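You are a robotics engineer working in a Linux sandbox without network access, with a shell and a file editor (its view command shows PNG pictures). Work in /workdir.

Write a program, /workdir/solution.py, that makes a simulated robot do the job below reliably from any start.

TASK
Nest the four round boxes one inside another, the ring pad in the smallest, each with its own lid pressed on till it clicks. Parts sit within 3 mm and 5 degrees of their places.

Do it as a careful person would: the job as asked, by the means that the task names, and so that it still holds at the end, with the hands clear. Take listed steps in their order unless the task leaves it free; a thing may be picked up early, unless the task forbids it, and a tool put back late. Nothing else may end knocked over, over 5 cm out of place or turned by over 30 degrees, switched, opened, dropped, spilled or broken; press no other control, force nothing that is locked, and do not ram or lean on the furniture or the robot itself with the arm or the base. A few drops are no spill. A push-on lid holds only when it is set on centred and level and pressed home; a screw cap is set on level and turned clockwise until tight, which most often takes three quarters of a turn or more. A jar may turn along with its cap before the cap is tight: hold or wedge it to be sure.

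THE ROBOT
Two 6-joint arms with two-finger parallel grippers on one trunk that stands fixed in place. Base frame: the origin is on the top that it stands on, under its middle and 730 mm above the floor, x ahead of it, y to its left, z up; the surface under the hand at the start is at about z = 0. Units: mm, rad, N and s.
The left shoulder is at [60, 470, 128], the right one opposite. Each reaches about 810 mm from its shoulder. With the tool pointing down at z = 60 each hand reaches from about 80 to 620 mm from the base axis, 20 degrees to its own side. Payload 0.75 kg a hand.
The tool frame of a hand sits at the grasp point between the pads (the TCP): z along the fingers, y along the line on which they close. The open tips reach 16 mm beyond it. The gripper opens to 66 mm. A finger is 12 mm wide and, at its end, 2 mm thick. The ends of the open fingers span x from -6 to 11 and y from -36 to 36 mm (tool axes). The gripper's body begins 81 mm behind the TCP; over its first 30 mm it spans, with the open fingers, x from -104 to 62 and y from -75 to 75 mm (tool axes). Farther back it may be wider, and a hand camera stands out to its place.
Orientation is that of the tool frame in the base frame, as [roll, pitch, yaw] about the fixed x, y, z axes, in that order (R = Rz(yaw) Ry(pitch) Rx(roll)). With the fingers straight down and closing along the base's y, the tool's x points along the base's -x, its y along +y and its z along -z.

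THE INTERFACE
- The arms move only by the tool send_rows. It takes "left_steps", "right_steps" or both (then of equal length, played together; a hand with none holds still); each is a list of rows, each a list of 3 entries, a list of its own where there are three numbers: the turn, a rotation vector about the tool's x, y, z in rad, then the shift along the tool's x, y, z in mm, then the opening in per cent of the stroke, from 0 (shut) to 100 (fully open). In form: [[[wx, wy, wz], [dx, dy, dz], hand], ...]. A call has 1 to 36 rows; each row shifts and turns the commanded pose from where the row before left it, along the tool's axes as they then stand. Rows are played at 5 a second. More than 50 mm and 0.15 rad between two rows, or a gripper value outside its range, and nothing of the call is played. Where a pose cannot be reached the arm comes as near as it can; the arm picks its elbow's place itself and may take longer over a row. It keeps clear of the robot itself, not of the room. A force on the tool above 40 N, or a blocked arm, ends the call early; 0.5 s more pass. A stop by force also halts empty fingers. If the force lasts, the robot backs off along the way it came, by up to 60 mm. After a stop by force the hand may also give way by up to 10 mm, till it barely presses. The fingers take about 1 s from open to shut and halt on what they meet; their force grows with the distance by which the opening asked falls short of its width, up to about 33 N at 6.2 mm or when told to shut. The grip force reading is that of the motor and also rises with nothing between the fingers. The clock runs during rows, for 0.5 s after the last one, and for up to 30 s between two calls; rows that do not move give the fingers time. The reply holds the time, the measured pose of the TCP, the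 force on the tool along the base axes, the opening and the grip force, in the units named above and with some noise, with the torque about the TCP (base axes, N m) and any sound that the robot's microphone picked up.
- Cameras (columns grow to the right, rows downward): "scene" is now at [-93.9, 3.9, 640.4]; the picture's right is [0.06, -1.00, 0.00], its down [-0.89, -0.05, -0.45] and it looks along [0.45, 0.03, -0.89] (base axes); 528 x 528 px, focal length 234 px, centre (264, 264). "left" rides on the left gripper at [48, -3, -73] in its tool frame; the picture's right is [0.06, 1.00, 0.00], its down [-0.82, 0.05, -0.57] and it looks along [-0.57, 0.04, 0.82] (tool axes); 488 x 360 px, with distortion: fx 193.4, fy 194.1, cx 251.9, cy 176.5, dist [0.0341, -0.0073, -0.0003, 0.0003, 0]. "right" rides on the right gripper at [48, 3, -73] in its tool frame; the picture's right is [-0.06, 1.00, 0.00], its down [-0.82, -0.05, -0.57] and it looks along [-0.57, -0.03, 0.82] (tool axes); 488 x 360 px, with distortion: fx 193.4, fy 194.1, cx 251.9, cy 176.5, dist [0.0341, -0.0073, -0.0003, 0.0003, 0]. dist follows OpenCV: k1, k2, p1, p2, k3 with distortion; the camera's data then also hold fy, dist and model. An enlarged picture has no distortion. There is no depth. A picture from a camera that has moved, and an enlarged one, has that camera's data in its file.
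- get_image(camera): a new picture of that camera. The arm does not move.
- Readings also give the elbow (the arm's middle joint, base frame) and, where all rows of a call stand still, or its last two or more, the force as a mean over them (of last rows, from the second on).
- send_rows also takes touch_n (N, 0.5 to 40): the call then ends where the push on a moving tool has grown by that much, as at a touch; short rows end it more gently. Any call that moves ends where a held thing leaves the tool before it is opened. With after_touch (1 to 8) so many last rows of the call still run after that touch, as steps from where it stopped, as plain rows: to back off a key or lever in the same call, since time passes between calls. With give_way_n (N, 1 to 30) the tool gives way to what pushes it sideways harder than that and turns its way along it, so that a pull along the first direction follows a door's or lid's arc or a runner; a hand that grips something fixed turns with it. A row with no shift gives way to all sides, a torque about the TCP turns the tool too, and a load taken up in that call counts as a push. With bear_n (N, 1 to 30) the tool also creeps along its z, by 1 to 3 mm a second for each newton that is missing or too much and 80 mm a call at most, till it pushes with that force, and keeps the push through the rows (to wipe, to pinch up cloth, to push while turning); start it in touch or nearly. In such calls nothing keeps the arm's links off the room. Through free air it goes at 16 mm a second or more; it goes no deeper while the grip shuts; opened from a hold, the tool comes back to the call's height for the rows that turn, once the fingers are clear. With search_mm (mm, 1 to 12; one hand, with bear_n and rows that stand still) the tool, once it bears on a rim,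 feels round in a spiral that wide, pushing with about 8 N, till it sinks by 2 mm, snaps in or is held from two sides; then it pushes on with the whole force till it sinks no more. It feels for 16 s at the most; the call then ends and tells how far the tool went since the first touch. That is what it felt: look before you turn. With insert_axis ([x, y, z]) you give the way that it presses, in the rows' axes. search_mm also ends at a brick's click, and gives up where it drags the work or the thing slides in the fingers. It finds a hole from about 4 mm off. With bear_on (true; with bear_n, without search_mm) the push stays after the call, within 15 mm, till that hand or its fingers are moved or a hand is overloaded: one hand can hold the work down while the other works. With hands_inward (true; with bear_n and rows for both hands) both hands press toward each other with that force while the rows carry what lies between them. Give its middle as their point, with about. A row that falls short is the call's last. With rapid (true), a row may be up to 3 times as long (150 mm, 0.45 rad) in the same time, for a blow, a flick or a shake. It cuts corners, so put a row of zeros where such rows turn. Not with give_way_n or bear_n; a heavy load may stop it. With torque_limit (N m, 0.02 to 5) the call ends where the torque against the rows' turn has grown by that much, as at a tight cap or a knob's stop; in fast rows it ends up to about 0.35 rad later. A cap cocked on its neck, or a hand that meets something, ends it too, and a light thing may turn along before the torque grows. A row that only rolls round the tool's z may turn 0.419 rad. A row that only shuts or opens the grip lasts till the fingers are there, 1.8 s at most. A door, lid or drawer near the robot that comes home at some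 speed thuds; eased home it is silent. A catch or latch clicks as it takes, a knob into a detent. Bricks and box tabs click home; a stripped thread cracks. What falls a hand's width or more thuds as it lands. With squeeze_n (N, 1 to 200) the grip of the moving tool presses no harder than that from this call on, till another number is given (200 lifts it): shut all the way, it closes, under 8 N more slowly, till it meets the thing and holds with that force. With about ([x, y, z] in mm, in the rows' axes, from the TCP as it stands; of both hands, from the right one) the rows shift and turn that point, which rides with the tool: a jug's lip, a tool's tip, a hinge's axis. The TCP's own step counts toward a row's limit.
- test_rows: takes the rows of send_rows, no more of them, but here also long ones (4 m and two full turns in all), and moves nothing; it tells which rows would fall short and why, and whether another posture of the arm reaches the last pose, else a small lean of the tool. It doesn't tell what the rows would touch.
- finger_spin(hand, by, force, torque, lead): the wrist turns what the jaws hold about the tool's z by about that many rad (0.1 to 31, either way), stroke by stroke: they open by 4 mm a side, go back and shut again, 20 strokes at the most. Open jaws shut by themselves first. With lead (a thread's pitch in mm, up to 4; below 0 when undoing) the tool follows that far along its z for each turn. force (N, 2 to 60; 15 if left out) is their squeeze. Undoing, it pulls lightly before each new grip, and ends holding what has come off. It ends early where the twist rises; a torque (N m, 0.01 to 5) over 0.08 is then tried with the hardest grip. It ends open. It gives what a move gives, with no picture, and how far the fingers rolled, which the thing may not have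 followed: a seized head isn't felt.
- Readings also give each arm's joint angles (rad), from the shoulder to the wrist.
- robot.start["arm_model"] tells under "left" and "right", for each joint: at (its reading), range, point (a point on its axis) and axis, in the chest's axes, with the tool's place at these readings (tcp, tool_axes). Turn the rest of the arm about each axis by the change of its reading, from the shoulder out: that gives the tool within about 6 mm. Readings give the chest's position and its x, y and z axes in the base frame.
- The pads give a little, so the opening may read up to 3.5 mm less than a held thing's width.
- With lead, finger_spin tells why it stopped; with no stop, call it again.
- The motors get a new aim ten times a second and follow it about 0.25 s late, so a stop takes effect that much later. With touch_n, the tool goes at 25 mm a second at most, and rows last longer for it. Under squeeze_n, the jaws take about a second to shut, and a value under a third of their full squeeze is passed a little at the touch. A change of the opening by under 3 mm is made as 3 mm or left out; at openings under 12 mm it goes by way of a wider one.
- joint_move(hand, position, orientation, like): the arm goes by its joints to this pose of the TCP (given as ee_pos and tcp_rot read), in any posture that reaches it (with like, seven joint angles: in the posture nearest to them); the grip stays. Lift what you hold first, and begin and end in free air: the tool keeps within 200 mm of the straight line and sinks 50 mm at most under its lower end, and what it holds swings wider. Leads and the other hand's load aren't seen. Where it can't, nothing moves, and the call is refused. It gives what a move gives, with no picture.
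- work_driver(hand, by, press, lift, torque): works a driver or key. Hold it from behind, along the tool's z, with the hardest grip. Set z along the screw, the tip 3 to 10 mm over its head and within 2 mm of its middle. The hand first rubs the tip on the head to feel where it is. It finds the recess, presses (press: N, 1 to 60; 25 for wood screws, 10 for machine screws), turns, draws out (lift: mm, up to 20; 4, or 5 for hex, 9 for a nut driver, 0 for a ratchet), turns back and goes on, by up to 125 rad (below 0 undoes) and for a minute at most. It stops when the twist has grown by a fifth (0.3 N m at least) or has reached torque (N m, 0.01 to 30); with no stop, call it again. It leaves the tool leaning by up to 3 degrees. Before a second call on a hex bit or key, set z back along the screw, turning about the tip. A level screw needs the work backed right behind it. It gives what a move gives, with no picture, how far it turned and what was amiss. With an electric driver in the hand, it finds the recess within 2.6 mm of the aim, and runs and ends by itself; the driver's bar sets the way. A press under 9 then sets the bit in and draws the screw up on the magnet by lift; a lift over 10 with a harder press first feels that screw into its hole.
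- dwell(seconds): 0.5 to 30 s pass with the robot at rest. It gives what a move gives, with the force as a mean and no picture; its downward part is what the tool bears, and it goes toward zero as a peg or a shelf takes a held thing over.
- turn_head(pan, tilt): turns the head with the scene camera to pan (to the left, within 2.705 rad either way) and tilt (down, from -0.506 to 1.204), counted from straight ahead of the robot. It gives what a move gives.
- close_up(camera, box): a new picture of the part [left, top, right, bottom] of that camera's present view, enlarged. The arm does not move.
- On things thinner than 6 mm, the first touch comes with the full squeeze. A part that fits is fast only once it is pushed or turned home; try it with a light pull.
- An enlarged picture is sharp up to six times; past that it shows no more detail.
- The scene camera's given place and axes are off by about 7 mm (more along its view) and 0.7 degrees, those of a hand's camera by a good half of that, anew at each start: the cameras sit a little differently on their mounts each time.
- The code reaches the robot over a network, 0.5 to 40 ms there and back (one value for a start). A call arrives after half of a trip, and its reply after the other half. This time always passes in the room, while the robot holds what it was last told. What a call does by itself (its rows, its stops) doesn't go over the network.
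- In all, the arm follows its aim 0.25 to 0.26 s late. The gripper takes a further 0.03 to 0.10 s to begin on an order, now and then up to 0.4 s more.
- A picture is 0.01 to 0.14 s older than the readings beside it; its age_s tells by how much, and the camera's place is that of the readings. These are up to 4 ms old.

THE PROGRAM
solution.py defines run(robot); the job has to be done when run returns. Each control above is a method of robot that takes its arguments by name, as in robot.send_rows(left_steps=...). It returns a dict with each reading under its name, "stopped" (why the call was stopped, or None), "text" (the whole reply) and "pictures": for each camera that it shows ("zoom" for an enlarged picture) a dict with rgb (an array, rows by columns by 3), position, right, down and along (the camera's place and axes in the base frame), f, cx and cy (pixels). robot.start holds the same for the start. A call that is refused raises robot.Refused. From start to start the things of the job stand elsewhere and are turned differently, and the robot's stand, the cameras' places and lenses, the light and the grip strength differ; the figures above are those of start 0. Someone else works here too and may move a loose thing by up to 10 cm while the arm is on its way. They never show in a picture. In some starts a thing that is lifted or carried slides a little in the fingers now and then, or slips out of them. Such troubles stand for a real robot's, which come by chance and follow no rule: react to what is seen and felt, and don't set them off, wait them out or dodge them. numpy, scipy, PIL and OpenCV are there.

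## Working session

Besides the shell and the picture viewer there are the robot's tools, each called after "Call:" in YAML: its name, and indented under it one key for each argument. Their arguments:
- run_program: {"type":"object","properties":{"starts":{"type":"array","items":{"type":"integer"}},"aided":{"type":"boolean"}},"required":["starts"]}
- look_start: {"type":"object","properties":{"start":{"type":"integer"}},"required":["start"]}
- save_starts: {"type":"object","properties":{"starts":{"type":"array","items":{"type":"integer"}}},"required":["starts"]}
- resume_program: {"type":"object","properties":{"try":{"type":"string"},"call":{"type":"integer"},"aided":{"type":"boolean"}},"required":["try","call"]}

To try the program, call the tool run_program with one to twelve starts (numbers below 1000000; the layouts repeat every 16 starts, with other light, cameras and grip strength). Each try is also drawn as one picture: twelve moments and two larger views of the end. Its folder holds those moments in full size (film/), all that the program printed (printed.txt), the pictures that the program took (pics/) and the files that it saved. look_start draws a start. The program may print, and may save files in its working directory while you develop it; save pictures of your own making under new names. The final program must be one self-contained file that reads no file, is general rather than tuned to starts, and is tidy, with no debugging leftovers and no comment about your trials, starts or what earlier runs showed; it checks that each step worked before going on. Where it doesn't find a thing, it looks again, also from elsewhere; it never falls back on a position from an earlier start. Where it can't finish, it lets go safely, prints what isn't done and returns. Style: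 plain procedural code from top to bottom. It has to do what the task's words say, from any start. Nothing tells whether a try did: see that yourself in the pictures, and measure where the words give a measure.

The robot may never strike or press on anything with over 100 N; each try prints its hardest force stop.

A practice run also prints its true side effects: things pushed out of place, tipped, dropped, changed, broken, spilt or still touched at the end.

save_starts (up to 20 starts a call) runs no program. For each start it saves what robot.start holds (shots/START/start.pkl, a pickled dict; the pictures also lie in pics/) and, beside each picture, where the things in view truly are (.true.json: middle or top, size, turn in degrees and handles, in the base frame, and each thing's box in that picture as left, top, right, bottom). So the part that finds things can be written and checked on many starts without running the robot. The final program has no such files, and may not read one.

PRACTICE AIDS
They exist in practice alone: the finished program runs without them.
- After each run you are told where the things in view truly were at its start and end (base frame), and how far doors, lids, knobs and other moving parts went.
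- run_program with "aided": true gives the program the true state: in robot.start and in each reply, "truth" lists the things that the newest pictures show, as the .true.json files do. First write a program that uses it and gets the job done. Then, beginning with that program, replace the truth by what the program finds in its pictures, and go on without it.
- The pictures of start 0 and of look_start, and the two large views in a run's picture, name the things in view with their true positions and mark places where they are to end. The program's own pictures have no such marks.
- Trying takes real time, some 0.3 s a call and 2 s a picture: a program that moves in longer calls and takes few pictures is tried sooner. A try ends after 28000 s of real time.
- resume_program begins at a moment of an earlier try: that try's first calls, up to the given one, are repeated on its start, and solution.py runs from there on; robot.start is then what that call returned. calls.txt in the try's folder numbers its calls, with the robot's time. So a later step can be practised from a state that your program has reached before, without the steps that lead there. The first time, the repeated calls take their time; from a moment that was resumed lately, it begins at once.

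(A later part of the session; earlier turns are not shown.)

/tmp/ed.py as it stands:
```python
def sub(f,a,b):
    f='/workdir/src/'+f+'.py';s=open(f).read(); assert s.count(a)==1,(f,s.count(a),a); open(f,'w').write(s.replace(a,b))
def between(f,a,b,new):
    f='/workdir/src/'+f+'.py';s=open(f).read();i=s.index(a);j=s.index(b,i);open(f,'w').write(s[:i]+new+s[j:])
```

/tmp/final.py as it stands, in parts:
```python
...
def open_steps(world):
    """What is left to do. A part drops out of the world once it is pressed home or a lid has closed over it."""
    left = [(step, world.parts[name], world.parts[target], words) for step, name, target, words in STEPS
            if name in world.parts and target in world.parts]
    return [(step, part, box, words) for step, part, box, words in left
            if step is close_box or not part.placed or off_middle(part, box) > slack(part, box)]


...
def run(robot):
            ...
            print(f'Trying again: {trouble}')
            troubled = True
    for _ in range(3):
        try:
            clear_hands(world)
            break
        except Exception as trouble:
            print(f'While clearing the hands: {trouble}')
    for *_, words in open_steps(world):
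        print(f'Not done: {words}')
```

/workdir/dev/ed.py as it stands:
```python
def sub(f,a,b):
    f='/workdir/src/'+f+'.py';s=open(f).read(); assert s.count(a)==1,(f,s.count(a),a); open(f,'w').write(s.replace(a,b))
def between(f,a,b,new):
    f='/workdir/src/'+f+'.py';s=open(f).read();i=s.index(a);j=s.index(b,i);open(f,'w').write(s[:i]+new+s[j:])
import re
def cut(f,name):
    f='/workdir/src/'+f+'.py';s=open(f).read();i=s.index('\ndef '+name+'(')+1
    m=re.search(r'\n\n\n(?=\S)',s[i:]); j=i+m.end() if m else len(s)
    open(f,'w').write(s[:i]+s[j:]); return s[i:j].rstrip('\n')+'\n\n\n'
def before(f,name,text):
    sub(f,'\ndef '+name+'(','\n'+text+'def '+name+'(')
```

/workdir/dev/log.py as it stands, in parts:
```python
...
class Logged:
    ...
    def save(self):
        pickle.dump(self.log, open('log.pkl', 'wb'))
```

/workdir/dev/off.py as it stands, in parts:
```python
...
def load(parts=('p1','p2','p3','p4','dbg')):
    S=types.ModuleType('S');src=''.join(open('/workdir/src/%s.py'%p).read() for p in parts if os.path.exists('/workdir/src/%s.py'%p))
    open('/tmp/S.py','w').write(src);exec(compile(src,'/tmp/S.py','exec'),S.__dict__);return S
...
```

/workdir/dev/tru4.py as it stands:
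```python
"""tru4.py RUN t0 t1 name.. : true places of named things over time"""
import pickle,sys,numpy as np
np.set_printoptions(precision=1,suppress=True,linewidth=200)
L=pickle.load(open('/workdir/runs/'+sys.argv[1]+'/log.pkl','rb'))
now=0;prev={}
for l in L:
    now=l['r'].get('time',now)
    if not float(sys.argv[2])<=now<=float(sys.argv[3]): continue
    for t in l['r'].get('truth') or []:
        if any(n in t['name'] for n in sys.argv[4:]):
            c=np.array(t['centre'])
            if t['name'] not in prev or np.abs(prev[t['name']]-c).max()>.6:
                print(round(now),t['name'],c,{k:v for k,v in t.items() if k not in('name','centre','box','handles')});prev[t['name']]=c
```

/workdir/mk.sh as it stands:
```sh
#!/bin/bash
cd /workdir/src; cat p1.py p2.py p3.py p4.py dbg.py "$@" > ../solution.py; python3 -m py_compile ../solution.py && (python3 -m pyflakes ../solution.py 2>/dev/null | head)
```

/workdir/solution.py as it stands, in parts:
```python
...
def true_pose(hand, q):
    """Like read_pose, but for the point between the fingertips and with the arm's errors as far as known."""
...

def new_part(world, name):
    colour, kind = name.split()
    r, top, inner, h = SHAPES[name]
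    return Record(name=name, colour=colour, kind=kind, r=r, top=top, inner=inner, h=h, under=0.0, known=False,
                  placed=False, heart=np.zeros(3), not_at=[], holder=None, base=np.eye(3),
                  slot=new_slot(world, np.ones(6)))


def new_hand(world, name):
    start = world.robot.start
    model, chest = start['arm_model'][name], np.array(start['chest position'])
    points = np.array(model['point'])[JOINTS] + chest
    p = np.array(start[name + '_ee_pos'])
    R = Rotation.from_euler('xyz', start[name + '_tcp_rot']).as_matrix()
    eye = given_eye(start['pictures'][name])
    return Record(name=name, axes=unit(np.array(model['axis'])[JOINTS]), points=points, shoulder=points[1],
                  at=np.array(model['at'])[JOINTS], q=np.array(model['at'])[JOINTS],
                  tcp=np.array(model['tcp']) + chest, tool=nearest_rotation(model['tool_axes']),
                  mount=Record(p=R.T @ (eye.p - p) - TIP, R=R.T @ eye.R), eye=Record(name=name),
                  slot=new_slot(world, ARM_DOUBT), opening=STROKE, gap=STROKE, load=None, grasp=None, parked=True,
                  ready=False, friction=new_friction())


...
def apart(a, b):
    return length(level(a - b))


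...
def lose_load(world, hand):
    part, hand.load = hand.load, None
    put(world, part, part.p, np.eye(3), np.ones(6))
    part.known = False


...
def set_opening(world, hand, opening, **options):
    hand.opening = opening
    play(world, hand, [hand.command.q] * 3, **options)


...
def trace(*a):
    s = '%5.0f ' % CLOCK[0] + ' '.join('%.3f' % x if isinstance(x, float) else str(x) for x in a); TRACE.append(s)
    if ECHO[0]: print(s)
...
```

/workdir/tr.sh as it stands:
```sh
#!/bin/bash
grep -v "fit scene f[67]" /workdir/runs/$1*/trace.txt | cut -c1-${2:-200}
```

```bash
cd /workdir && python3 - <<'E'
import sys; sys.path.insert(0,'dev')
from ed import *
sub('p4','''def new_part(world, name):
''','''def new_part(world, name):
    """A part's pose is that of its foot. Under a lid that is on hangs its box; not_at lists where it was missed."""
''')
sub('p4','''def new_hand(world, name):
''','''def new_hand(world, name):
    """An arm's model, its camera, and what it holds."""
''')
E
cat > src/x8.py <<'E'


_follow = follow; _S = dict(n=0, rng=None, seen=[])
def follow(world, hand, path, learn=True):
    if _S['rng'] is None:
        _S['rng'] = rng = np.random.default_rng(int(world.robot.start['pictures']['scene']['rgb'].sum()) % 100000)
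        _S['names'] = list(rng.choice(['grey pad', 'purple lid', 'pink box', 'yellow box', 'purple lid+', 'yellow lid', 'pink lid', 'teal lid'], 2, replace=False))
    if hand.load is not None and apart(true_pose(hand, path[-1])[0], hand.p) > 60:
        key = hand.load.name + ('+' if hand.load.under else '')
        if key in _S['names']:
            _S['names'].remove(key)
            share = _S['rng'].uniform(0.45, 0.9)
            _follow(world, hand, path[:int(len(path) * share)], False)
            trace('TROUBLE-INJECT drop', key, share, hand.load.p)
            set_opening(world, hand, hand.grasp.release); lose_load(world, hand)
            raise RuntimeError('injected drop')
    _follow(world, hand, path, learn)
E
./mk.sh x8.py && tail -3 solution.py
```

```text
            set_opening(world, hand, hand.grasp.release); lose_load(world, hand)
            raise RuntimeError('injected drop')
    _follow(world, hand, path, learn)
```

Call:
run_program:
  starts: [147,148,149,150,151,152,153,154,155,156,157,158]
  aided: true

```text
start 147: the program ran to its end; ended at 391 s after 235 calls; force stops 0; side effects: none; picture: runs/029_start147/film.png
truly, at the start (base frame, mm): pink round box middle [136.0, -297.0, 45.0], turned 104.0 degrees; yellow round box middle [459.0, 117.0, 33.0], turned 103.0 degrees; purple round box middle [196.0, -159.0, 22.0], turned -119.0 degrees; ring pad middle [183.0, 91.0, 20.0], turned 167.0 degrees; teal round lid middle [233.0, 240.0, 28.0], turned -90.0 degrees; pink round lid middle [400.0, -288.0, 26.0], turned 35.0 degrees; yellow round lid middle [429.0, 346.0, 21.0], turned 129.0 degrees; purple round lid middle [432.0, 8.0, 23.0], turned 28.0 degrees; teal round box middle [295.0, 5.0,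 57.0], turned -90.0 degrees; round box board middle [295.0, 5.0, 5.0], turned 90.0 degrees
truly, at the end (base frame, mm): pink round box middle [300.0, -2.0, 48.0], turned 113.0 degrees; yellow round box middle [308.0, -3.0, 40.0], turned 106.0 degrees; purple round box middle [309.0, 3.0, 46.0], turned 16.0 degrees; teal round lid middle [233.0, 240.0, 28.0], turned -90.0 degrees; pink round lid middle [400.0, -288.0, 26.0], turned 35.0 degrees; yellow round lid middle [429.0, 346.0, 21.0], turned 129.0 degrees; purple round lid middle [304.0, -6.0, 33.0], turned -72.0 degrees
Trying again: the grey pad is not where it should be
Trying again: injected drop
Trying again: the fingers missed the purple lid
Trying again: the purple lid is not where it should be
Trying again: the purple lid is not where it should be
Trying again: the purple lid is not where it should be
Trying again: the fingers missed the purple lid
Trying again: the purple lid is not where it should be
Not done: the purple box in the middle of the yellow one
Not done: the lid on the yellow box
Not done: the yellow box in the middle of the pink one
Not done: the lid on the pink box
Not done: the pink box in the middle of the teal one
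Not done: the lid on the teal box

start 148: the program ran to its end; ended at 1620 s after 906 calls; force stops 0; side effects: none; picture: runs/029_start148/film.png
truly, at the start (base frame, mm): pink round box middle [173.0, -255.0, 45.0], turned 161.0 degrees; yellow round box middle [449.0, 114.0, 34.0], turned 92.0 degrees; purple round box middle [151.0, -38.0, 22.0], turned 177.0 degrees; ring pad middle [149.0, 58.0, 20.0], turned 69.0 degrees; teal round lid middle [233.0, 240.0, 28.0], turned -90.0 degrees; pink round lid middle [387.0, -182.0, 26.0], turned 103.0 degrees; yellow round lid middle [393.0, 354.0, 22.0], turned 113.0 degrees; purple round lid middle [366.0, -337.0, 20.0], turned -168.0 degrees; teal round box middle [295.0, 5.0, 57.0], turned -90.0 degrees; round box board middle [295.0, 5.0, 5.0], turned 90.0 degrees
truly, at the end (base frame, mm): pink round box middle [306.0, 3.0, 48.0], turned 177.0 degrees; teal round lid middle [233.0, 240.0, 28.0], turned -90.0 degrees; pink round lid middle [374.0, -145.0, 26.0], turned -53.0 degrees; yellow round lid middle [305.0, 3.0, 66.0], turned 70.0 degrees
Trying again: the purple box is not where it should be
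Trying again: injected drop
Trying again: the pink lid is not where it should be
Trying again: injected drop
Trying again: the pink lid is not where it should be
Trying again: the pink lid is nowhere to be seen
Trying again: the pink lid is not where it should be
Trying again: the pink lid is not where it should be
Trying again: the pink lid is not where it should be
Trying again: the pink lid is not where it should be
Trying again: the pink lid is nowhere to be seen
Trying again: the pink lid is not where it should be
Trying again: the pink lid is nowhere to be seen
Trying again: the pink lid is not where it should be
Trying again: the pink lid is not where it should be
Trying again: the pink lid is nowhere to be seen
Trying again: the pink lid is nowhere to be seen
Trying again: the pink lid is not where it should be
Not done: the lid on the pink box
Not done: the pink box in the middle of the teal one
Not done: the lid on the teal box

start 149: the program ran to its end; ended at 471 s after 294 calls; force stops 0; side effects: none; picture: runs/029_start149/film.png
truly, at the start (base frame, mm): pink round box middle [170.0, -280.0, 45.0], turned -28.0 degrees; yellow round box middle [390.0, 170.0, 34.0], turned -90.0 degrees; purple round box middle [190.0, -120.0, 22.0], turned -90.0 degrees; ring pad middle [147.0, -23.0, 20.0], turned 41.0 degrees; teal round lid middle [219.0, 325.0, 28.0], turned 31.0 degrees; pink round lid middle [392.0, -256.0, 26.0], turned -48.0 degrees; yellow round lid middle [426.0, 288.0, 25.0], turned 28.0 degrees; purple round lid middle [405.0, -105.0, 23.0], turned -90.0 degrees; teal round box middle [295.0, 5.0, 57.0], turned -90.0 degrees; round box board middle [295.0, 5.0, 5.0], turned 90.0 degrees
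truly, at the end (base frame, mm): pink round box middle [304.0, 3.0, 48.0], turned -9.0 degrees; teal round lid middle [219.0, 325.0, 28.0], turned 31.0 degrees; pink round lid middle [368.0, -99.0, 67.0], turned -19.0 degrees; yellow round lid middle [304.0, 3.0, 66.0], turned -9.0 degrees
Trying again: injected drop
Trying again: the pink lid is not where it should be
Trying again: the pink lid is not where it should be
Trying again: the pink lid is not where it should be
Trying again: the pink lid is not where it should be
Trying again: the pink lid is not where it should be
Trying again: the pink lid is not where it should be
Not done: the lid on the pink box
Not done: the pink box in the middle of the teal one
Not done: the lid on the teal box

start 150: the program ran to its end; ended at 538 s after 351 calls; force stops 0; side effects: none; picture: runs/029_start150/film.png
truly, at the start (base frame, mm): pink round box middle [184.0, -282.0, 45.0], turned 88.0 degrees; yellow round box middle [450.0, 141.0, 34.0], turned 77.0 degrees; purple round box middle [159.0, -158.0, 22.0], turned 40.0 degrees; ring pad middle [175.0, 23.0, 20.0], turned 5.0 degrees; teal round lid middle [223.0, 302.0, 28.0], turned -56.0 degrees; pink round lid middle [353.0, -273.0, 26.0], turned 5.0 degrees; yellow round lid middle [441.0, 296.0, 25.0], turned 149.0 degrees; purple round lid middle [435.0, -95.0, 23.0], turned 74.0 degrees; teal round box middle [295.0, 5.0, 57.0], turned -90.0 degrees; round box board middle [295.0, 5.0, 5.0], turned 90.0 degrees
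truly, at the end (base frame, mm): teal round lid middle [295.0, 5.0, 103.0], turned -73.0 degrees
Trying again: injected drop
Trying again: injected drop

start 151: the program ran to its end; ended at 615 s after 395 calls; force stops 0; side effects: none; picture: runs/029_start151/film.png
truly, at the start (base frame, mm): pink round box middle [246.0, -269.0, 45.0], turned -157.0 degrees; yellow round box middle [479.0, 212.0, 34.0], turned -130.0 degrees; purple round box middle [206.0, 89.0, 22.0], turned 124.0 degrees; ring pad middle [230.0, -9.0, 20.0], turned 103.0 degrees; teal round lid middle [280.0, 344.0, 28.0], turned -42.0 degrees; pink round lid middle [432.0, -281.0, 25.0], turned 139.0 degrees; yellow round lid middle [486.0, 356.0, 23.0], turned -148.0 degrees; purple round lid middle [480.0, 79.0, 23.0], turned 104.0 degrees; teal round box middle [345.0, 55.0, 57.0], turned -90.0 degrees; round box board middle [345.0, 55.0, 5.0], turned 90.0 degrees
truly, at the end (base frame, mm): teal round lid middle [346.0, 53.0, 103.0], turned -69.0 degrees; teal round box middle [346.0, 53.0, 57.0], turned -91.0 degrees; round box board middle [345.0, 55.0, 5.0], turned 90.0 degrees
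Trying again: injected drop
Trying again: injected drop

start 152: the program ran to its end; ended at 809 s after 389 calls; force stops 0; side effects: none; picture: runs/029_start152/film.png
truly, at the start (base frame, mm): pink round box middle [172.0, -287.0, 44.0], turned 177.0 degrees; yellow round box middle [460.0, 138.0, 34.0], turned -161.0 degrees; purple round box middle [219.0, -97.0, 22.0], turned -28.0 degrees; ring pad middle [230.0, -13.0, 20.0], turned -103.0 degrees; teal round lid middle [278.0, 210.0, 28.0], turned 81.0 degrees; pink round lid middle [334.0, -379.0, 26.0], turned -13.0 degrees; yellow round lid middle [467.0, 262.0, 25.0], turned -69.0 degrees; purple round lid middle [503.0, -159.0, 23.0], turned 27.0 degrees; teal round box middle [345.0, -45.0, 57.0], turned -90.0 degrees; round box board middle [345.0, -45.0, 5.0], turned 90.0 degrees
truly, at the end (base frame, mm): pink round box middle [354.0, -47.0, 48.0], turned -175.0 degrees; yellow round box middle [362.0, -50.0, 40.0], turned 169.0 degrees; teal round lid middle [278.0, 210.0, 28.0], turned 81.0 degrees; pink round lid middle [334.0, -380.0, 26.0], turned -13.0 degrees; yellow round lid middle [362.0, -50.0, 67.0], turned -102.0 degrees; teal round box middle [345.0, -45.0, 57.0], turned -90.0 degrees; round box board middle [345.0, -45.0, 5.0], turned 90.0 degrees
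Trying again: injected drop
Trying again: injected drop
Trying again: no hand can take the yellow lid to its place
Trying again: no hand can take the yellow lid to its place
Trying again: no hand can take the yellow lid to its place
Trying again: no hand can take the yellow lid to its place
Trying again: no hand can take the yellow lid to its place
Trying again: no hand can take the yellow lid to its place
Not done: the lid on the yellow box
Not done: the yellow box in the middle of the pink one
Not done: the lid on the pink box
Not done: the pink box in the middle of the teal one
Not done: the lid on the teal box

start 153: the program ran to its end; ended at 543 s after 371 calls; force stops 0; side effects: none; picture: runs/029_start153/film.png
truly, at the start (base frame, mm): pink round box middle [204.0, -212.0, 45.0], turned 162.0 degrees; yellow round box middle [486.0, 155.0, 34.0], turned -7.0 degrees; purple round box middle [201.0, -93.0, 22.0], turned -114.0 degrees; ring pad middle [212.0, 9.0, 20.0], turned 126.0 degrees; teal round lid middle [270.0, 321.0, 28.0], turned -61.0 degrees; pink round lid middle [448.0, -273.0, 26.0], turned -54.0 degrees; yellow round lid middle [493.0, 330.0, 21.0], turned -35.0 degrees; purple round lid middle [495.0, -4.0, 23.0], turned -151.0 degrees; teal round box middle [345.0, 5.0, 57.0], turned -90.0 degrees; round box board middle [345.0, 5.0, 5.0], turned 90.0 degrees
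truly, at the end (base frame, mm): teal round lid middle [344.0, 6.0, 103.0], turned -84.0 degrees
Trying again: injected drop
Trying again: injected drop

start 154: the program ran to its end; ended at 530 s after 357 calls; force stops 0; side effects: none; picture: runs/029_start154/film.png
truly, at the start (base frame, mm): pink round box middle [202.0, -271.0, 45.0], turned -104.0 degrees; yellow round box middle [420.0, 203.0, 34.0], turned 169.0 degrees; purple round box middle [160.0, 37.0, 22.0], turned -93.0 degrees; ring pad middle [170.0, 110.0, 20.0], turned -90.0 degrees; teal round lid middle [233.0, 240.0, 28.0], turned -90.0 degrees; pink round lid middle [373.0, -277.0, 26.0], turned -74.0 degrees; yellow round lid middle [403.0, 331.0, 25.0], turned -128.0 degrees; purple round lid middle [413.0, -57.0, 23.0], turned 2.0 degrees; teal round box middle [295.0, 5.0, 57.0], turned -90.0 degrees; round box board middle [295.0, 5.0, 5.0], turned 90.0 degrees
truly, at the end (base frame, mm): teal round lid middle [295.0, 5.0, 103.0], turned -103.0 degrees
Trying again: injected drop
Trying again: injected drop

start 155: the program ran to its end; ended at 552 s after 357 calls; force stops 0; side effects: none; picture: runs/029_start155/film.png
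truly, at the start (base frame, mm): pink round box middle [213.0, -243.0, 45.0], turned -172.0 degrees; yellow round box middle [471.0, 153.0, 34.0], turned -4.0 degrees; purple round box middle [201.0, -62.0, 22.0], turned -113.0 degrees; ring pad middle [205.0, 10.0, 20.0], turned 138.0 degrees; teal round lid middle [268.0, 142.0, 28.0], turned -173.0 degrees; pink round lid middle [415.0, -232.0, 26.0], turned 21.0 degrees; yellow round lid middle [432.0, 289.0, 24.0], turned 4.0 degrees; purple round lid middle [497.0, -91.0, 23.0], turned 58.0 degrees; teal round box middle [345.0, -45.0, 57.0], turned -90.0 degrees; round box board middle [345.0, -45.0, 5.0], turned 90.0 degrees
truly, at the end (base frame, mm): teal round lid middle [346.0, -44.0, 103.0], turned -176.0 degrees; teal round box middle [346.0, -44.0, 57.0], turned -91.0 degrees; round box board middle [345.0, -45.0, 5.0], turned 90.0 degrees
Trying again: injected drop
Trying again: injected drop

start 156: the program ran to its end; ended at 418 s after 272 calls; force stops 0; side effects: none; picture: runs/029_start156/film.png
truly, at the start (base frame, mm): pink round box middle [171.0, -289.0, 45.0], turned -91.0 degrees; yellow round box middle [438.0, 137.0, 34.0], turned -176.0 degrees; purple round box middle [155.0, -62.0, 22.0], turned -47.0 degrees; ring pad middle [170.0, 110.0, 20.0], turned -90.0 degrees; teal round lid middle [220.0, 304.0, 28.0], turned 39.0 degrees; pink round lid middle [430.0, -297.0, 24.0], turned 83.0 degrees; yellow round lid middle [450.0, 303.0, 23.0], turned 23.0 degrees; purple round lid middle [460.0, 38.0, 22.0], turned -144.0 degrees; teal round box middle [295.0, 5.0, 57.0], turned -90.0 degrees; round box board middle [295.0, 5.0, 5.0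], turned 90.0 degrees
truly, at the end (base frame, mm): pink round box middle [290.0, 11.0, 48.0], turned -100.0 degrees; yellow round box middle [298.0, 13.0, 40.0], turned 146.0 degrees; teal round lid middle [220.0, 304.0, 28.0], turned 39.0 degrees; pink round lid middle [430.0, -297.0, 24.0], turned 83.0 degrees; yellow round lid middle [390.0, 121.0, 25.0], turned -69.0 degrees; purple round lid middle [299.0, 12.0, 47.0], turned -145.0 degrees
Trying again: injected drop
Trying again: the yellow lid is not where it should be
Trying again: the yellow lid is not where it should be
Trying again: the yellow lid is not where it should be
Trying again: the fingers missed the yellow lid
Trying again: the fingers missed the yellow lid
Trying again: the fingers missed the yellow lid
Not done: the lid on the yellow box
Not done: the yellow box in the middle of the pink one
Not done: the lid on the pink box
Not done: the pink box in the middle of the teal one
Not done: the lid on the teal box

start 157: the program ran to its end; ended at 495 s after 285 calls; force stops 0; side effects: none; picture: runs/029_start157/film.png
truly, at the start (base frame, mm): pink round box middle [248.0, -228.0, 45.0], turned -13.0 degrees; yellow round box middle [384.0, 109.0, 34.0], turned -10.0 degrees; purple round box middle [214.0, -15.0, 22.0], turned 147.0 degrees; ring pad middle [220.0, 60.0, 20.0], turned -90.0 degrees; teal round lid middle [268.0, 269.0, 28.0], turned 11.0 degrees; pink round lid middle [453.0, -368.0, 25.0], turned 51.0 degrees; yellow round lid middle [471.0, 248.0, 25.0], turned -64.0 degrees; purple round lid middle [478.0, -80.0, 23.0], turned 81.0 degrees; teal round box middle [345.0, -45.0, 57.0], turned -90.0 degrees; round box board middle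 [345.0, -45.0, 5.0], turned 90.0 degrees
truly, at the end (base frame, mm): pink round box middle [350.0, -45.0, 48.0], turned 22.0 degrees; yellow round box middle [360.0, -48.0, 40.0], turned -54.0 degrees; teal round lid middle [268.0, 269.0, 28.0], turned 11.0 degrees; pink round lid middle [453.0, -368.0, 25.0], turned 51.0 degrees; yellow round lid middle [370.0, -23.0, 101.0], turned -73.0 degrees; purple round lid middle [359.0, -48.0, 47.0], turned -42.0 degrees; teal round box middle [342.0, -43.0, 57.0], turned -92.0 degrees
Trying again: injected drop
Trying again: the pink box is not where it should be
Trying again: injected drop
Trying again: the yellow lid is not where it should be
Trying again: the yellow lid is not where it should be
Trying again: the yellow lid is not where it should be
Trying again: the yellow lid is not where it should be
Trying again: the yellow lid is not where it should be
Trying again: the yellow lid is not where it should be
Not done: the lid on the yellow box
Not done: the yellow box in the middle of the pink one
Not done: the lid on the pink box
Not done: the pink box in the middle of the teal one
Not done: the lid on the teal box

start 158: the program ran to its end; ended at 335 s after 183 calls; force stops 0; side effects: none; picture: runs/029_start158/film.png
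truly, at the start (base frame, mm): pink round box middle [127.0, -276.0, 44.0], turned 149.0 degrees; yellow round box middle [439.0, 66.0, 34.0], turned -23.0 degrees; purple round box middle [183.0, -140.0, 22.0], turned -117.0 degrees; ring pad middle [145.0, -15.0, 20.0], turned -153.0 degrees; teal round lid middle [217.0, 234.0, 28.0], turned -78.0 degrees; pink round lid middle [378.0, -177.0, 26.0], turned 97.0 degrees; yellow round lid middle [435.0, 235.0, 25.0], turned 123.0 degrees; purple round lid middle [260.0, -201.0, 23.0], turned 98.0 degrees; teal round box middle [295.0, 5.0, 57.0], turned -90.0 degrees; round box board middle [295.0, 5.0, 5.0], turned 90.0 degrees
truly, at the end (base frame, mm): pink round box middle [88.0, -77.0, 58.0], turned -126.0 degrees; yellow round box middle [439.0, 66.0, 34.0], turned -23.0 degrees; purple round box middle [183.0, -139.0, 22.0], turned -117.0 degrees; teal round lid middle [217.0, 234.0, 28.0], turned -78.0 degrees; pink round lid middle [378.0, -177.0, 26.0], turned 97.0 degrees; yellow round lid middle [435.0, 235.0, 25.0], turned 123.0 degrees; purple round lid middle [183.0, -139.0, 38.0], turned 114.0 degrees
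Trying again: the right arm was stopped: stopped in row 9 (right hand): the held thing left the tool; the commanded pose is now the measured one
Trying again: injected drop
Trying again: the pink box is not where it should be
Trying again: the pink box is not where it should be
Trying again: the pink box is not where it should be
Trying again: the pink box is not where it should be
Trying again: the pink box is not where it should be
Not done: the pink box in the teal one
Not done: the yellow box in the pink one
Not done: the purple box in the middle of the yellow one
Not done: the lid on the yellow box
Not done: the yellow box in the middle of the pink one
Not done: the lid on the pink box
Not done: the pink box in the middle of the teal one
Not done: the lid on the teal box
```

```bash
cd /workdir && cat > dev/ends.py <<'E'
import sys,glob,pickle,numpy as np
from PIL import Image
ims=[]
for r in sys.argv[1:]:
    d='/workdir/runs/'+r
    L=pickle.load(open(d+'/log.pkl','rb'))
    print(r,[l[:90] for l in open(d+'/trace.txt') if 'INJECT' in l])
    T={}
    for l in L:
        for t in l['r'].get('truth') or []: T[t['name']]=t
    print('   ',[(k,t['centre'],t['tilt']) for k,t in T.items() if t['tilt']>2])
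    im=Image.open(sorted(glob.glob(d+'/film/*.png'))[-1]).convert('RGB'); print('   ',im.size)
    ims.append(im.resize((500,int(500*im.size[1]/im.size[0]))))
h=ims[0].size[1]
M=Image.new('RGB',(2000,h*((len(ims)+3)//4)))
for i,im in enumerate(ims): M.paste(im,(500*(i%4),h*(i//4)))
M.save('/tmp/m.png')
E
python3 dev/ends.py 029_start147 029_start148 029_start149 029_start152 029_start156 029_start157 029_start158; grep -h INJECT runs/029_start15[01345]/trace.txt
```

```text
029_start147 ['  268 TROUBLE-INJECT drop purple lid+ 0.729 [278.2  -42.23 155.8 ]\n']
    [('purple round box', [309.0, 3.0, 46.0], 142), ('ring pad', [308.0, 2.0, 43.0], 142), ('yellow round lid', [429.0, 346.0, 21.0], 8), ('purple round lid', [304.0, -6.0, 33.0], 142)]
    (640, 400)
029_start148 ['  263 TROUBLE-INJECT drop yellow box 0.647 [424.61  91.23 127.65]\n', '  506 TROUBLE-INJECT drop pink lid 0.708 [329.12 -52.98 133.51]\n']
    [('pink round lid', [374.0, -145.0, 26.0], 180)]
    (640, 400)
029_start149 ['  363 TROUBLE-INJECT drop pink lid 0.689 [365.16 -91.27 134.53]\n']
    [('pink round lid', [368.0, -99.0, 67.0], 51)]
    (640, 400)
029_start152 ['  146 TROUBLE-INJECT drop pink box 0.552 [ 229.99 -205.    157.11]\n', '  379 TROUBLE-INJECT drop yellow lid 0.822 [360.31 -46.16 126.24]\n']
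    [('pink round lid', [334.0, -380.0, 26.0], 8)]
    (640, 400)
029_start156 ['  310 TROUBLE-INJECT drop yellow lid 0.736 [337.95  58.11 128.52]\n']
    [('pink round lid', [430.0, -297.0, 24.0], 7), ('yellow round lid', [390.0, 121.0, 25.0], 180)]
    (640, 400)
029_start157 ['  119 TROUBLE-INJECT drop purple lid 0.597 [321.94 -17.95 128.24]\n', '  389 TROUBLE-INJECT drop yellow lid 0.777 [383.38 -18.38 128.93]\n']
    [('pink round lid', [453.0, -368.0, 25.0], 7), ('yellow round lid', [370.0, -23.0, 101.0], 44)]
    (640, 400)
029_start158 ['  174 TROUBLE-INJECT drop pink box 0.603 [ 148.88 -158.35  165.86]\n']
    [('pink round box', [88.0, -77.0, 58.0], 90)]
    (640, 400)
  375 TROUBLE-INJECT drop pink lid 0.685 [ 354.61 -110.48  142.96]
  479 TROUBLE-INJECT drop teal lid 0.566 [257.4  229.26 158.78]
  110 TROUBLE-INJECT drop purple lid 0.525 [378.81  60.28 139.17]
  334 TROUBLE-INJECT drop purple lid+ 0.456 [205.95  95.1  141.79]
  191 TROUBLE-INJECT drop yellow box 0.507 [480.68 152.28 124.41]
  312 TROUBLE-INJECT drop yellow lid 0.550 [465.99 190.97 129.29]
  162 TROUBLE-INJECT drop pink box 0.493 [ 220.64 -247.7   136.77]
  310 TROUBLE-INJECT drop yellow lid 0.649 [383.1  114.02 135.84]
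  214 TROUBLE-INJECT drop yellow box 0.783 [220.34  20.2  110.99]
  327 TROUBLE-INJECT drop yellow lid 0.611 [433.82 122.98 138.72]
```

View /tmp/m.png

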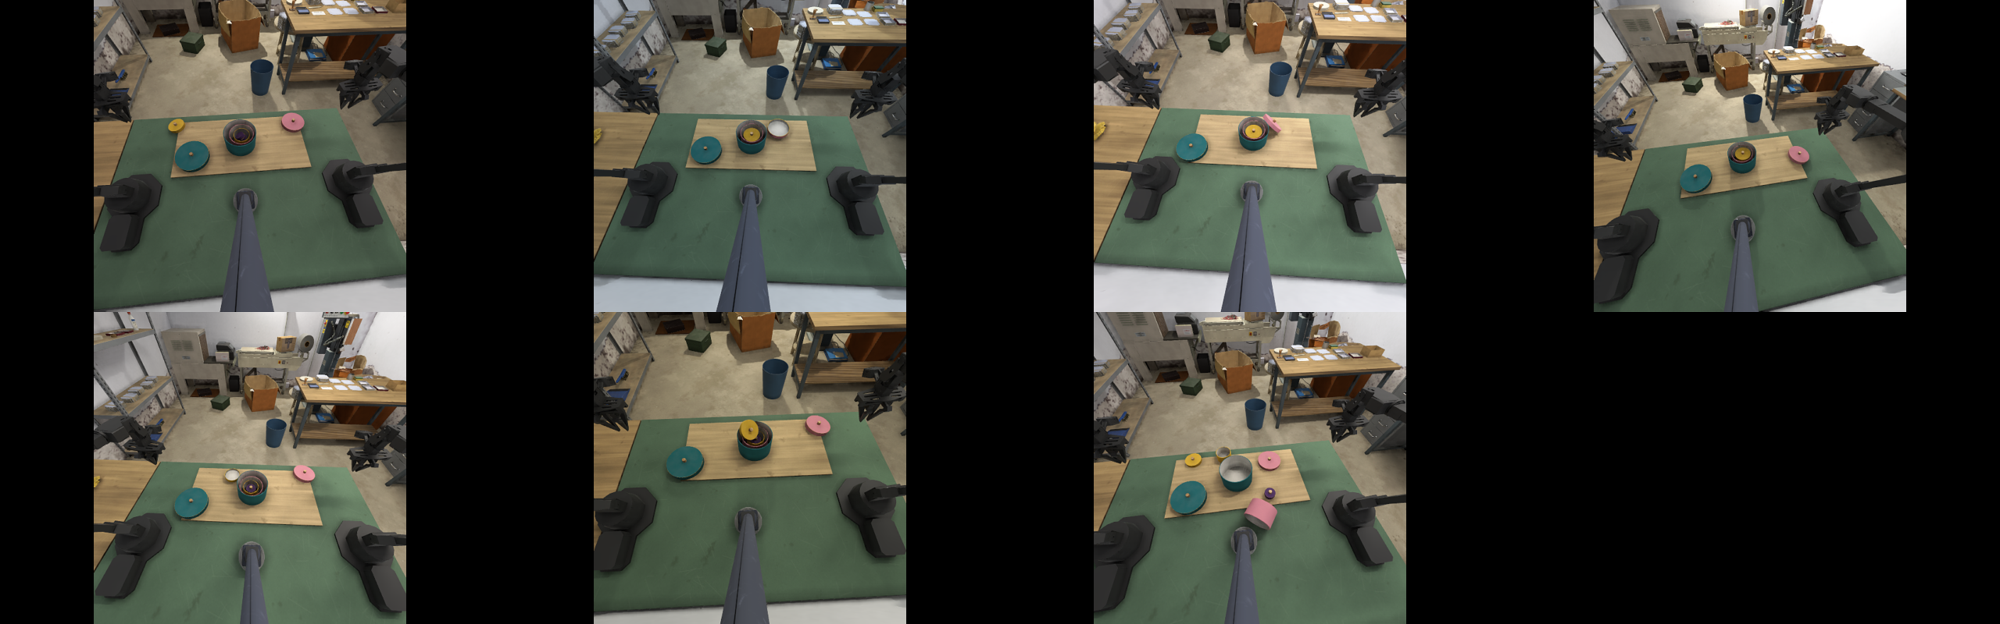

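```bash
cd /workdir && ./tr.sh 029_start152 190 | grep -vE "   fit" | awk '($1>=376 && $1<=470)' | head -70; python3 dev/tru4.py 029_start152 370 460 'yellow round' | cut -c1-150
```

```text
  379    move l [360.2 -46.6 147.2] short [-0.3  1.1  0.5] [ -1.4 -10.3  17.5   2.6 -11.4  -3.4] F [ 1.3 -5.   0.9] st 568
  379 TROUBLE-INJECT drop yellow lid 0.822 [360.31 -46.16 126.24]
  381 TROUBLE injected drop
  386    move l [329.  451.9 183. ] short [ 1.1 -0.7  1. ] [ 2.   2.4 -5.4  0.5  1.4  0.6] F [ 2.4 -0.8 -4. ] st 384
  388    board [342. -42.   9.]
  388    dz pink lid -0.916 0.139
  388     cand yellow lid [455. -50.   9.] 0.471
  388     cand yellow lid [445. -95.   9.] 0.333
  388     cand yellow lid [450.  -5.   9.] 0.251
  388     way yellow lid [455. -50.   9.] [0. 0.] 0/54 beyond -47.000 score 0.000
  388     way yellow lid [455. -50.   9.] [0. 0.] 0/54 beyond -47.000 score 0.000
  388     way yellow lid [445. -95.   9.] [0. 0.] 0/49 beyond -57.000 score 0.000
  388     way yellow lid [445. -95.   9.] [0. 0.] 0/49 beyond -57.000 score 0.000
  388     way yellow lid [450.  -5.   9.] [0. 0.] 0/73 beyond -52.000 score 0.000
  388     way yellow lid [450.  -5.   9.] [0. 0.] 0/73 beyond -52.000 score 0.000
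  388 STEP the lid on the yellow box 1
  388 CHECKPOINT close_box_yellow_1 call 241
  388    board [342. -42.   9.]
  388    dz pink lid -0.903 0.140
  388     cand yellow lid [455. -50.   9.] 0.467
  388     cand yellow lid [445. -95.   9.] 0.333
  388     cand yellow lid [450.  -5.   9.] 0.253
  388     way yellow lid [455. -50.   9.] [0. 0.] 0/54 beyond -47.000 score 0.000
  388     way yellow lid [455. -50.   9.] [0. 0.] 0/54 beyond -47.000 score 0.000
  388     way yellow lid [445. -95.   9.] [0. 0.] 0/49 beyond -57.000 score 0.000
  388     way yellow lid [445. -95.   9.] [0. 0.] 0/49 beyond -57.000 score 0.000
  388     way yellow lid [450.  -5.   9.] [0. 0.] 0/73 beyond -52.000 score 0.000
  388     way yellow lid [450.  -5.   9.] [0. 0.] 0/73 beyond -52.000 score 0.000
  394    move r [340.3 -77.8 152. ] short [-2.6 -0.9 -2. ] [ 3.2 -2.8 10.3  0.3 -1.4 -1.5] F [-3.  -6.2 -3.4] st 506
  394     cand yellow lid [450. -20.   9.] 0.487
  394     cand yellow lid [430.  20.   9.] 0.473
  394     cand yellow lid [405.  45.   9.] 0.301
  394     cand yellow lid [455.  10.   9.] 0.299
  394     way yellow lid [450. -20.   9.] [0. 0.] 0/0 beyond -52.000 score 0.000
  394     way yellow lid [450. -20.   9.] [0. 0.] 0/0 beyond -52.000 score 0.000
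  394     way yellow lid [430.  20.   9.] [0. 0.] 0/0 beyond -72.000 score 0.000
  394     way yellow lid [430.  20.   9.] [0. 0.] 0/0 beyond -72.000 score 0.000
  394     way yellow lid [405.  45.   9.] [0. 0.] 0/0 beyond -97.000 score 0.000
  394     way yellow lid [405.  45.   9.] [0. 0.] 0/0 beyond -97.000 score 0.000
  394     way yellow lid [455.  10.   9.] [0. 0.] 0/0 beyond -47.000 score 0.000
  394     way yellow lid [455.  10.   9.] [0. 0.] 0/0 beyond -47.000 score 0.000
  399    move r [ 330.8 -451.4  183.3] short [-0.9  0.3  0.8] [ 1.2 -7.2  3.7  0.1 -2.2  1.6] F [ 2.6 -1.3 -2.2] st 384
  404    move l [208.6  37.7 151. ] short [-1.4  0.2 -1. ] [ 3.4  0.7  2.1 -1.2  0.4  4.1] F [-4.5 13.7 -7.1] st 485
  404    dz pink lid -0.996 0.139
  407    move l [415.4  30.9 154. ] short [-0.5  0.2 -4.1] [  0.3  -2.1  17.1   0.5 -12.6   1.2] F [-17.1  21.4  -9.7] st 573
  407     cand yellow lid [ 380. -150.    9.] 0.579
  407     cand yellow lid [ 325. -155.    9.] 0.575
  407     cand yellow lid [ 420. -120.    9.] 0.489
  407     cand yellow lid [ 350. -170.    9.] 0.444
  407     way yellow lid [ 380. -150.    9.] [0. 0.] 0/0 beyond -122.000 score 0.000
  407     way yellow lid [ 380. -150.    9.] [0. 0.] 0/0 beyond -122.000 score 0.000
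  407     way yellow lid [ 325. -155.    9.] [0. 0.] 0/0 beyond -143.000 score 0.000
  407     way yellow lid [ 325. -155.    9.] [0. 0.] 0/0 beyond -143.000 score 0.000
  407     way yellow lid [ 420. -120.    9.] [0. 0.] 0/0 beyond -82.000 score 0.000
  407     way yellow lid [ 420. -120.    9.] [0. 0.] 0/0 beyond -82.000 score 0.000
  407     way yellow lid [ 350. -170.    9.] [0. 0.] 0/0 beyond -152.000 score 0.000
  407     way yellow lid [ 350. -170.    9.] [0. 0.] 0/0 beyond -152.000 score 0.000
  412    move l [200.7 212.4 148.7] short [-0.2  2.7  1.4] [ -3.3 -12.    6.5  -0.5   1.9  -1.3] F [  5.1 -11.9   2.6] st 350
  412     cand yellow lid [ 430. -160.    9.] 0.332
  412     cand yellow lid [ 425. -205.    9.] 0.295
  412     cand yellow lid [ 385. -195.    9.] 0.291
  412     cand yellow lid [ 480. -140.    9.] 0.280
  412     cand yellow lid [ 475. -185.    9.] 0.271
  412     cand yellow lid [ 370. -225.    9.] 0.227
  412     way yellow lid [ 430. -160.    9.] [0. 0.] 0/0 beyond -72.000 score 0.000
  412     way yellow lid [ 430. -160.    9.] [0. 0.] 0/0 beyond -72.000 score 0.000
  412     way yellow lid [ 425. -205.    9.] [0. 0.] 0/0 beyond -77.000 score 0.000
  412     way yellow lid [ 425. -205.    9.] [0. 0.] 0/0 beyond -77.000 score 0.000
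  412     way yellow lid [ 385. -195.    9.] [0. 0.] 0/0 beyond -117.000 score 0.000
  412     way yellow lid [ 385. -195.    9.] [0. 0.] 0/0 beyond -117.000 score 0.000
371 yellow round box [362. -50.  40.] {'size': [80.0, 80.0, 49.0], 'yaw': 169.0, 'tilt': 0, 'foot_top_z': [15.0, 64.0]}
371 yellow round lid [467. 262.  25.] {'size': [87.0, 87.0, 31.0], 'yaw': -69.0, 'tilt': 0, 'foot_top_z': [9.0, 40.0]}
373 yellow round lid [467. 264.  53.] {'size': [87.0, 87.0, 31.0], 'yaw': -69.0, 'tilt': 0, 'foot_top_z': [38.0, 69.0]}
379 yellow round lid [362. -49. 142.] {'size': [87.0, 87.0, 31.0], 'yaw': -102.0, 'tilt': 0, 'foot_top_z': [127.0, 158.0]}
381 yellow round lid [362. -50.  67.] {'size': [87.0, 87.0, 31.0], 'yaw': -102.0, 'tilt': 0, 'foot_top_z': [51.0, 82.0]}
```

```bash
cd /workdir && ./tr.sh 029_start152 190 | grep -vE "   fit|score 0.000| cand " | awk '($1>=412 && $1<=520)' | head -40
```

```text
  412    move l [200.7 212.4 148.7] short [-0.2  2.7  1.4] [ -3.3 -12.    6.5  -0.5   1.9  -1.3] F [  5.1 -11.9   2.6] st 350
  416    move l [407.3 206.4 150.4] short [ 0.9 -2.2 -0.4] [ 3.5  5.1 -5.5 -1.9 -2.1  6.3] F [-5.1  5.9 -3.8] st 469
  420    move l [328.6 450.8 185.1] short [ 1.4  0.5 -1.1] [-1.5  6.3 -1.8 -1.  -2.8 -3.2] F [ 7.  -1.5  4.1] st 384
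  424    move r [ 200.7 -215.5  150.2] short [-0.   0.4 -0.2] [-1.1 -1.   1.9  2.7 -4.4 -0.8] F [5.5 8.6 5.3] st 350
  424    dz pink lid -1.181 0.139
  428    move r [ 408.5 -204.7  151.3] short [-0.3  0.4 -1.2] [ 1.1  1.2  2.5 -0.3 -2.9  4.6] F [-1.3 -2.9 -0.2] st 469
  432    move r [ 328.5 -452.   185. ] short [ 1.6  0.8 -1. ] [ 5.   7.8 -3.7 -3.1 -1.5  2.7] F [ 1.5  1.3 -2.6] st 384
  436    move l [191.3 346.4 149.1] short [-0.5  1.   0.9] [-6.5 -6.9  0.7  3.8  3.5 -2.8] F [ 7.3 -6.3  0.7] st 277
  436     way yellow lid [ 691.74 -111.18    9.23] [0. 0.] 54/78 beyond 189.743 score 41.580
  436     way yellow lid [ 693.57 -115.22    9.36] [-20.  49.] 56/77 beyond 191.568 score 39.200
  436     way yellow lid [ 679.89 -119.11    7.23] [161.  35.] 50/76 beyond 177.886 score 36.750
  436     way yellow lid [ 711.41 -128.26    0.62] [-0.  0.] 56/78 beyond 209.411 score 61.600
  436    dz yellow lid 0.617 0.000
  436 TROUBLE no hand can take the yellow lid to its place
  460    move l [329.7 451.3 183. ] short [ 0.4 -0.2  1.1] [ 0.9  0.4 -4.  -0.5  2.7 -1.3] F [-2.3 -0.4 -4.9] st 384
  462    board [342. -42.   9.]
  462    dz pink lid -1.186 0.139
  462 MISSED yellow lid 0 105
  462 STEP the lid on the yellow box 2
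  462 CHECKPOINT close_box_yellow_2 call 267
  462    board [342. -42.   9.]
  462    dz pink lid -1.178 0.139
  468    move r [ 678.7 -147.8  151.1] short [-1.3 -0.3 -1.1] [ 0.8 -3.1  7.  -1.   0.8 -0.2] F [7.4 3.7 2.7] st 574
  473    move r [ 331.4 -450.9  184. ] short [-1.3 -0.3  0. ] [-0.5 -4.4  4.  -0.3  0.4 -2.3] F [5.  0.2 2.3] st 384
  479    move l [207.4  37.  150.1] short [-0.3  0.9 -0.1] [ 0.9 -1.3  1.9 -1.8  2.1 -1.2] F [ 1.2 -2.7 -0.4] st 485
  479    dz pink lid -1.294 0.138
  482    move l [414.1  29.6 150.9] short [ 0.9  1.5 -1. ] [-3.9 -3.8 10.   2.9 -6.  -2.8] F [ 2.  -3.6  0.9] st 574
  487    move l [201.  216.7 150. ] short [-0.3 -1.8  0.1] [ 4.9  4.2 -4.2 -1.7 -0.6  7.4] F [-1.1 -1.9 -4.3] st 350
  490    move l [405.4 204.7 147.6] short [ 2.8 -0.4  2.4] [ -4.2   4.2 -13.6   1.9   5.7  -3.8] F [-1.6  0.  -1.6] st 469
  494    move l [332.1 450.2 185.2] short [-2.   1.1 -1.2] [-3.7 -5.9  9.3  0.4 -2.5 -5.3] F [ 9.3 -1.8  4.9] st 384
  499    move r [ 201.  -215.8  149.4] short [-0.3  0.8  0.6] [ 1.8  2.4 -4.2  0.7  3.4 -0.6] F [ 1.4  0.5 -2.1] st 350
  499    dz pink lid -1.368 0.138
  502    move r [ 409.1 -204.1  150.6] short [-0.9 -0.2 -0.6] [ 0.4 -5.5 10.1  1.3 -9.1  1.5] F [ 0.  -1.2 -1.2] st 469
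  507    move r [ 331.2 -451.9  183.6] short [-1.1  0.7  0.4] [ 4.1 -2.7  1.2 -1.4  2.9  5.2] F [ 5.1  1.3 -0.1] st 384
  510    move l [190.8 348.7 150.4] short [-0.  -1.4 -0.4] [ 4.9  1.6  0.9  0.3 -5.4  6. ] F [ 4.5 -1.5  2.8] st 277
  510     way yellow lid [ 689.57 -108.13    9.26] [0. 0.] 58/76 beyond 187.573 score 44.660
  510     way yellow lid [ 690.3  -110.91    9.42] [-8. 36.] 59/72 beyond 188.304 score 41.300
  510     way yellow lid [ 678.34 -114.6     7.38] [152.  11.] 51/66 beyond 176.336 score 37.485
  510     way yellow lid [ 709.12 -125.33    0.57] [0. 0.] 56/73 beyond 207.125 score 61.600
  510    dz yellow lid 0.569 0.000
```

```bash
cd /workdir && cat dev/slide.py; cat > dev/slide2.py <<'E'
import subprocess,re,glob
out=subprocess.run('for n in 020 021 022 023 025 027 028; do python3 dev/slide.py $n; done',shell=True,capture_output=True,text=True,cwd='/workdir').stdout
rows=[]
for line in out.splitlines():
    run=line.split()[0]; T=open('/workdir/runs/%s/trace.txt'%run).read().split('\n')
    for m in re.finditer(r'(\w+ \w+)@(\d+) \[([^\]]*)\]',line):
        t=int(m.group(2)); g=[int(l.split()[0]) for l in T if ' gap ' in l and int(l.split()[0])<=t]
        v=[float(x) for x in m.group(3).split()]
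        if v[2]>2.5: rows.append(t-g[-1])
print(sorted(rows))
E
python3 dev/slide2.py
```

```text
import re,sys,glob,numpy as np
for pat in sys.argv[1:]:
  for d in sorted(glob.glob('/workdir/runs/'+pat+'*')):
    out=[];prev=None
    try: lines=open(d+'/trace.txt').read().splitlines()
    except: continue
    for l in lines:
        if 'PICK' in l: prev=None
        if 'left the tool' in l and 'TEXT' in l: out.append('OUT@'+l.split()[0])
        m=re.match(r'\s*(\d+)\s+(\w+ \w+) (\d+)/(\d+) .*held \[(.*?)\] \[(.*?)\]',l)
        if m:
            v=np.array(m[5].split(),float); a=np.array(m[6].split(),float)
            if prev is not None and (np.linalg.norm(v-prev[0])>1.6 or np.linalg.norm(a-prev[1])>40): out.append('%s@%s %s %s'%(m[2],m[1],(v-prev[0]).round(1),(a-prev[1]).round()))
            prev=v,a
    if out: print(d[-12:],'; '.join(out))Traceback (most recent call last):
  File "/workdir/dev/slide2.py", line 5, in <module>
    run=line.split()[0]; T=open('/workdir/runs/%s/trace.txt'%run).read().split('\n')
                           ~~~~^^^^^^^^^^^^^^^^^^^^^^^^^^^^^^^^^^
FileNotFoundError: [Errno 2] No such file or directory: '/workdir/runs/22_start2004/trace.txt'
```

```bash
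cd /workdir && sed -i "s/print(d\[-12:\]/print(d.split('\/')[-1]/" dev/slide.py && python3 dev/slide2.py
```

```text
[8, 9, 9, 9, 9, 9, 9, 9, 9, 9, 9, 9, 10, 10, 10, 10, 10, 10, 10, 10, 10, 10, 10, 10, 11, 11, 12, 12, 16, 17]
```

```bash
cd /workdir && python3 - <<'E'
import sys; sys.path.insert(0,'dev')
from ed import *
sub('p4','''    for *_, words in open_steps(world):
        print(f'Not done: {words}')
''','''    undone = [words for *_, words in open_steps(world)]
    print('Not done: ' + '; '.join(undone) if undone else 'The boxes are nested and closed.')
''')
E
python3 dev/final.py && python3 -c "import solution" && grep -nE "trace|pickle|open\(|truth|checkpoint|logged" solution.py; tail -32 solution.py
```

```text
unused: []
long: []
lines 1501
    for _ in range(40):
        try:
            if troubled:
                clear_hands(world)
            if not all(hand.ready for hand in world.hands):
                get_ready(world)
            survey(world)
            if not open_steps(world):
                break
            step, part, box, words = open_steps(world)[0]
            world.repeats, last = world.repeats + 1 if words == last else 0, words
            if world.repeats > 6:
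                break
            look_for(world, box)
            if step is not insert_pad:
                look_for(world, part)
            if is_unsteady(world, box):
                set_aside(world, box)
            else:
                step(world, part, box)
            troubled = False
        except Exception as trouble:
            print(f'Trying again: {trouble}')
            troubled = True
    for _ in range(3):
        try:
            clear_hands(world)
            break
        except Exception as trouble:
            print(f'While clearing the hands: {trouble}')
    undone = [words for *_, words in open_steps(world)]
    print('Not done: ' + '; '.join(undone) if undone else 'The boxes are nested and closed.')
```

```bash
cd /workdir && python3 - <<'E'
import sys; sys.path.insert(0,'dev')
from ed import *
sub('p4','''    undone = [words for *_, words in open_steps(world)]
    print('Not done: ' + '; '.join(undone) if undone else 'The boxes are nested and closed.')
''','''    for *_, words in open_steps(world):
        print(f'Not done: {words}')
''')
sub('p4',"print(f'Trying again: {trouble}')","print(f'Setback: {trouble}')")
sub('p4',"print(f'While clearing the hands: {trouble}')","print(f'Setback while clearing the hands: {trouble}')")
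E
python3 dev/final.py && python3 -c "import solution" && cp solution.py final_030.py && md5sum solution.py
```

```text
unused: []
long: []
lines 1501
c902aa3c5f15b9c39c0422b496849368  solution.py
```

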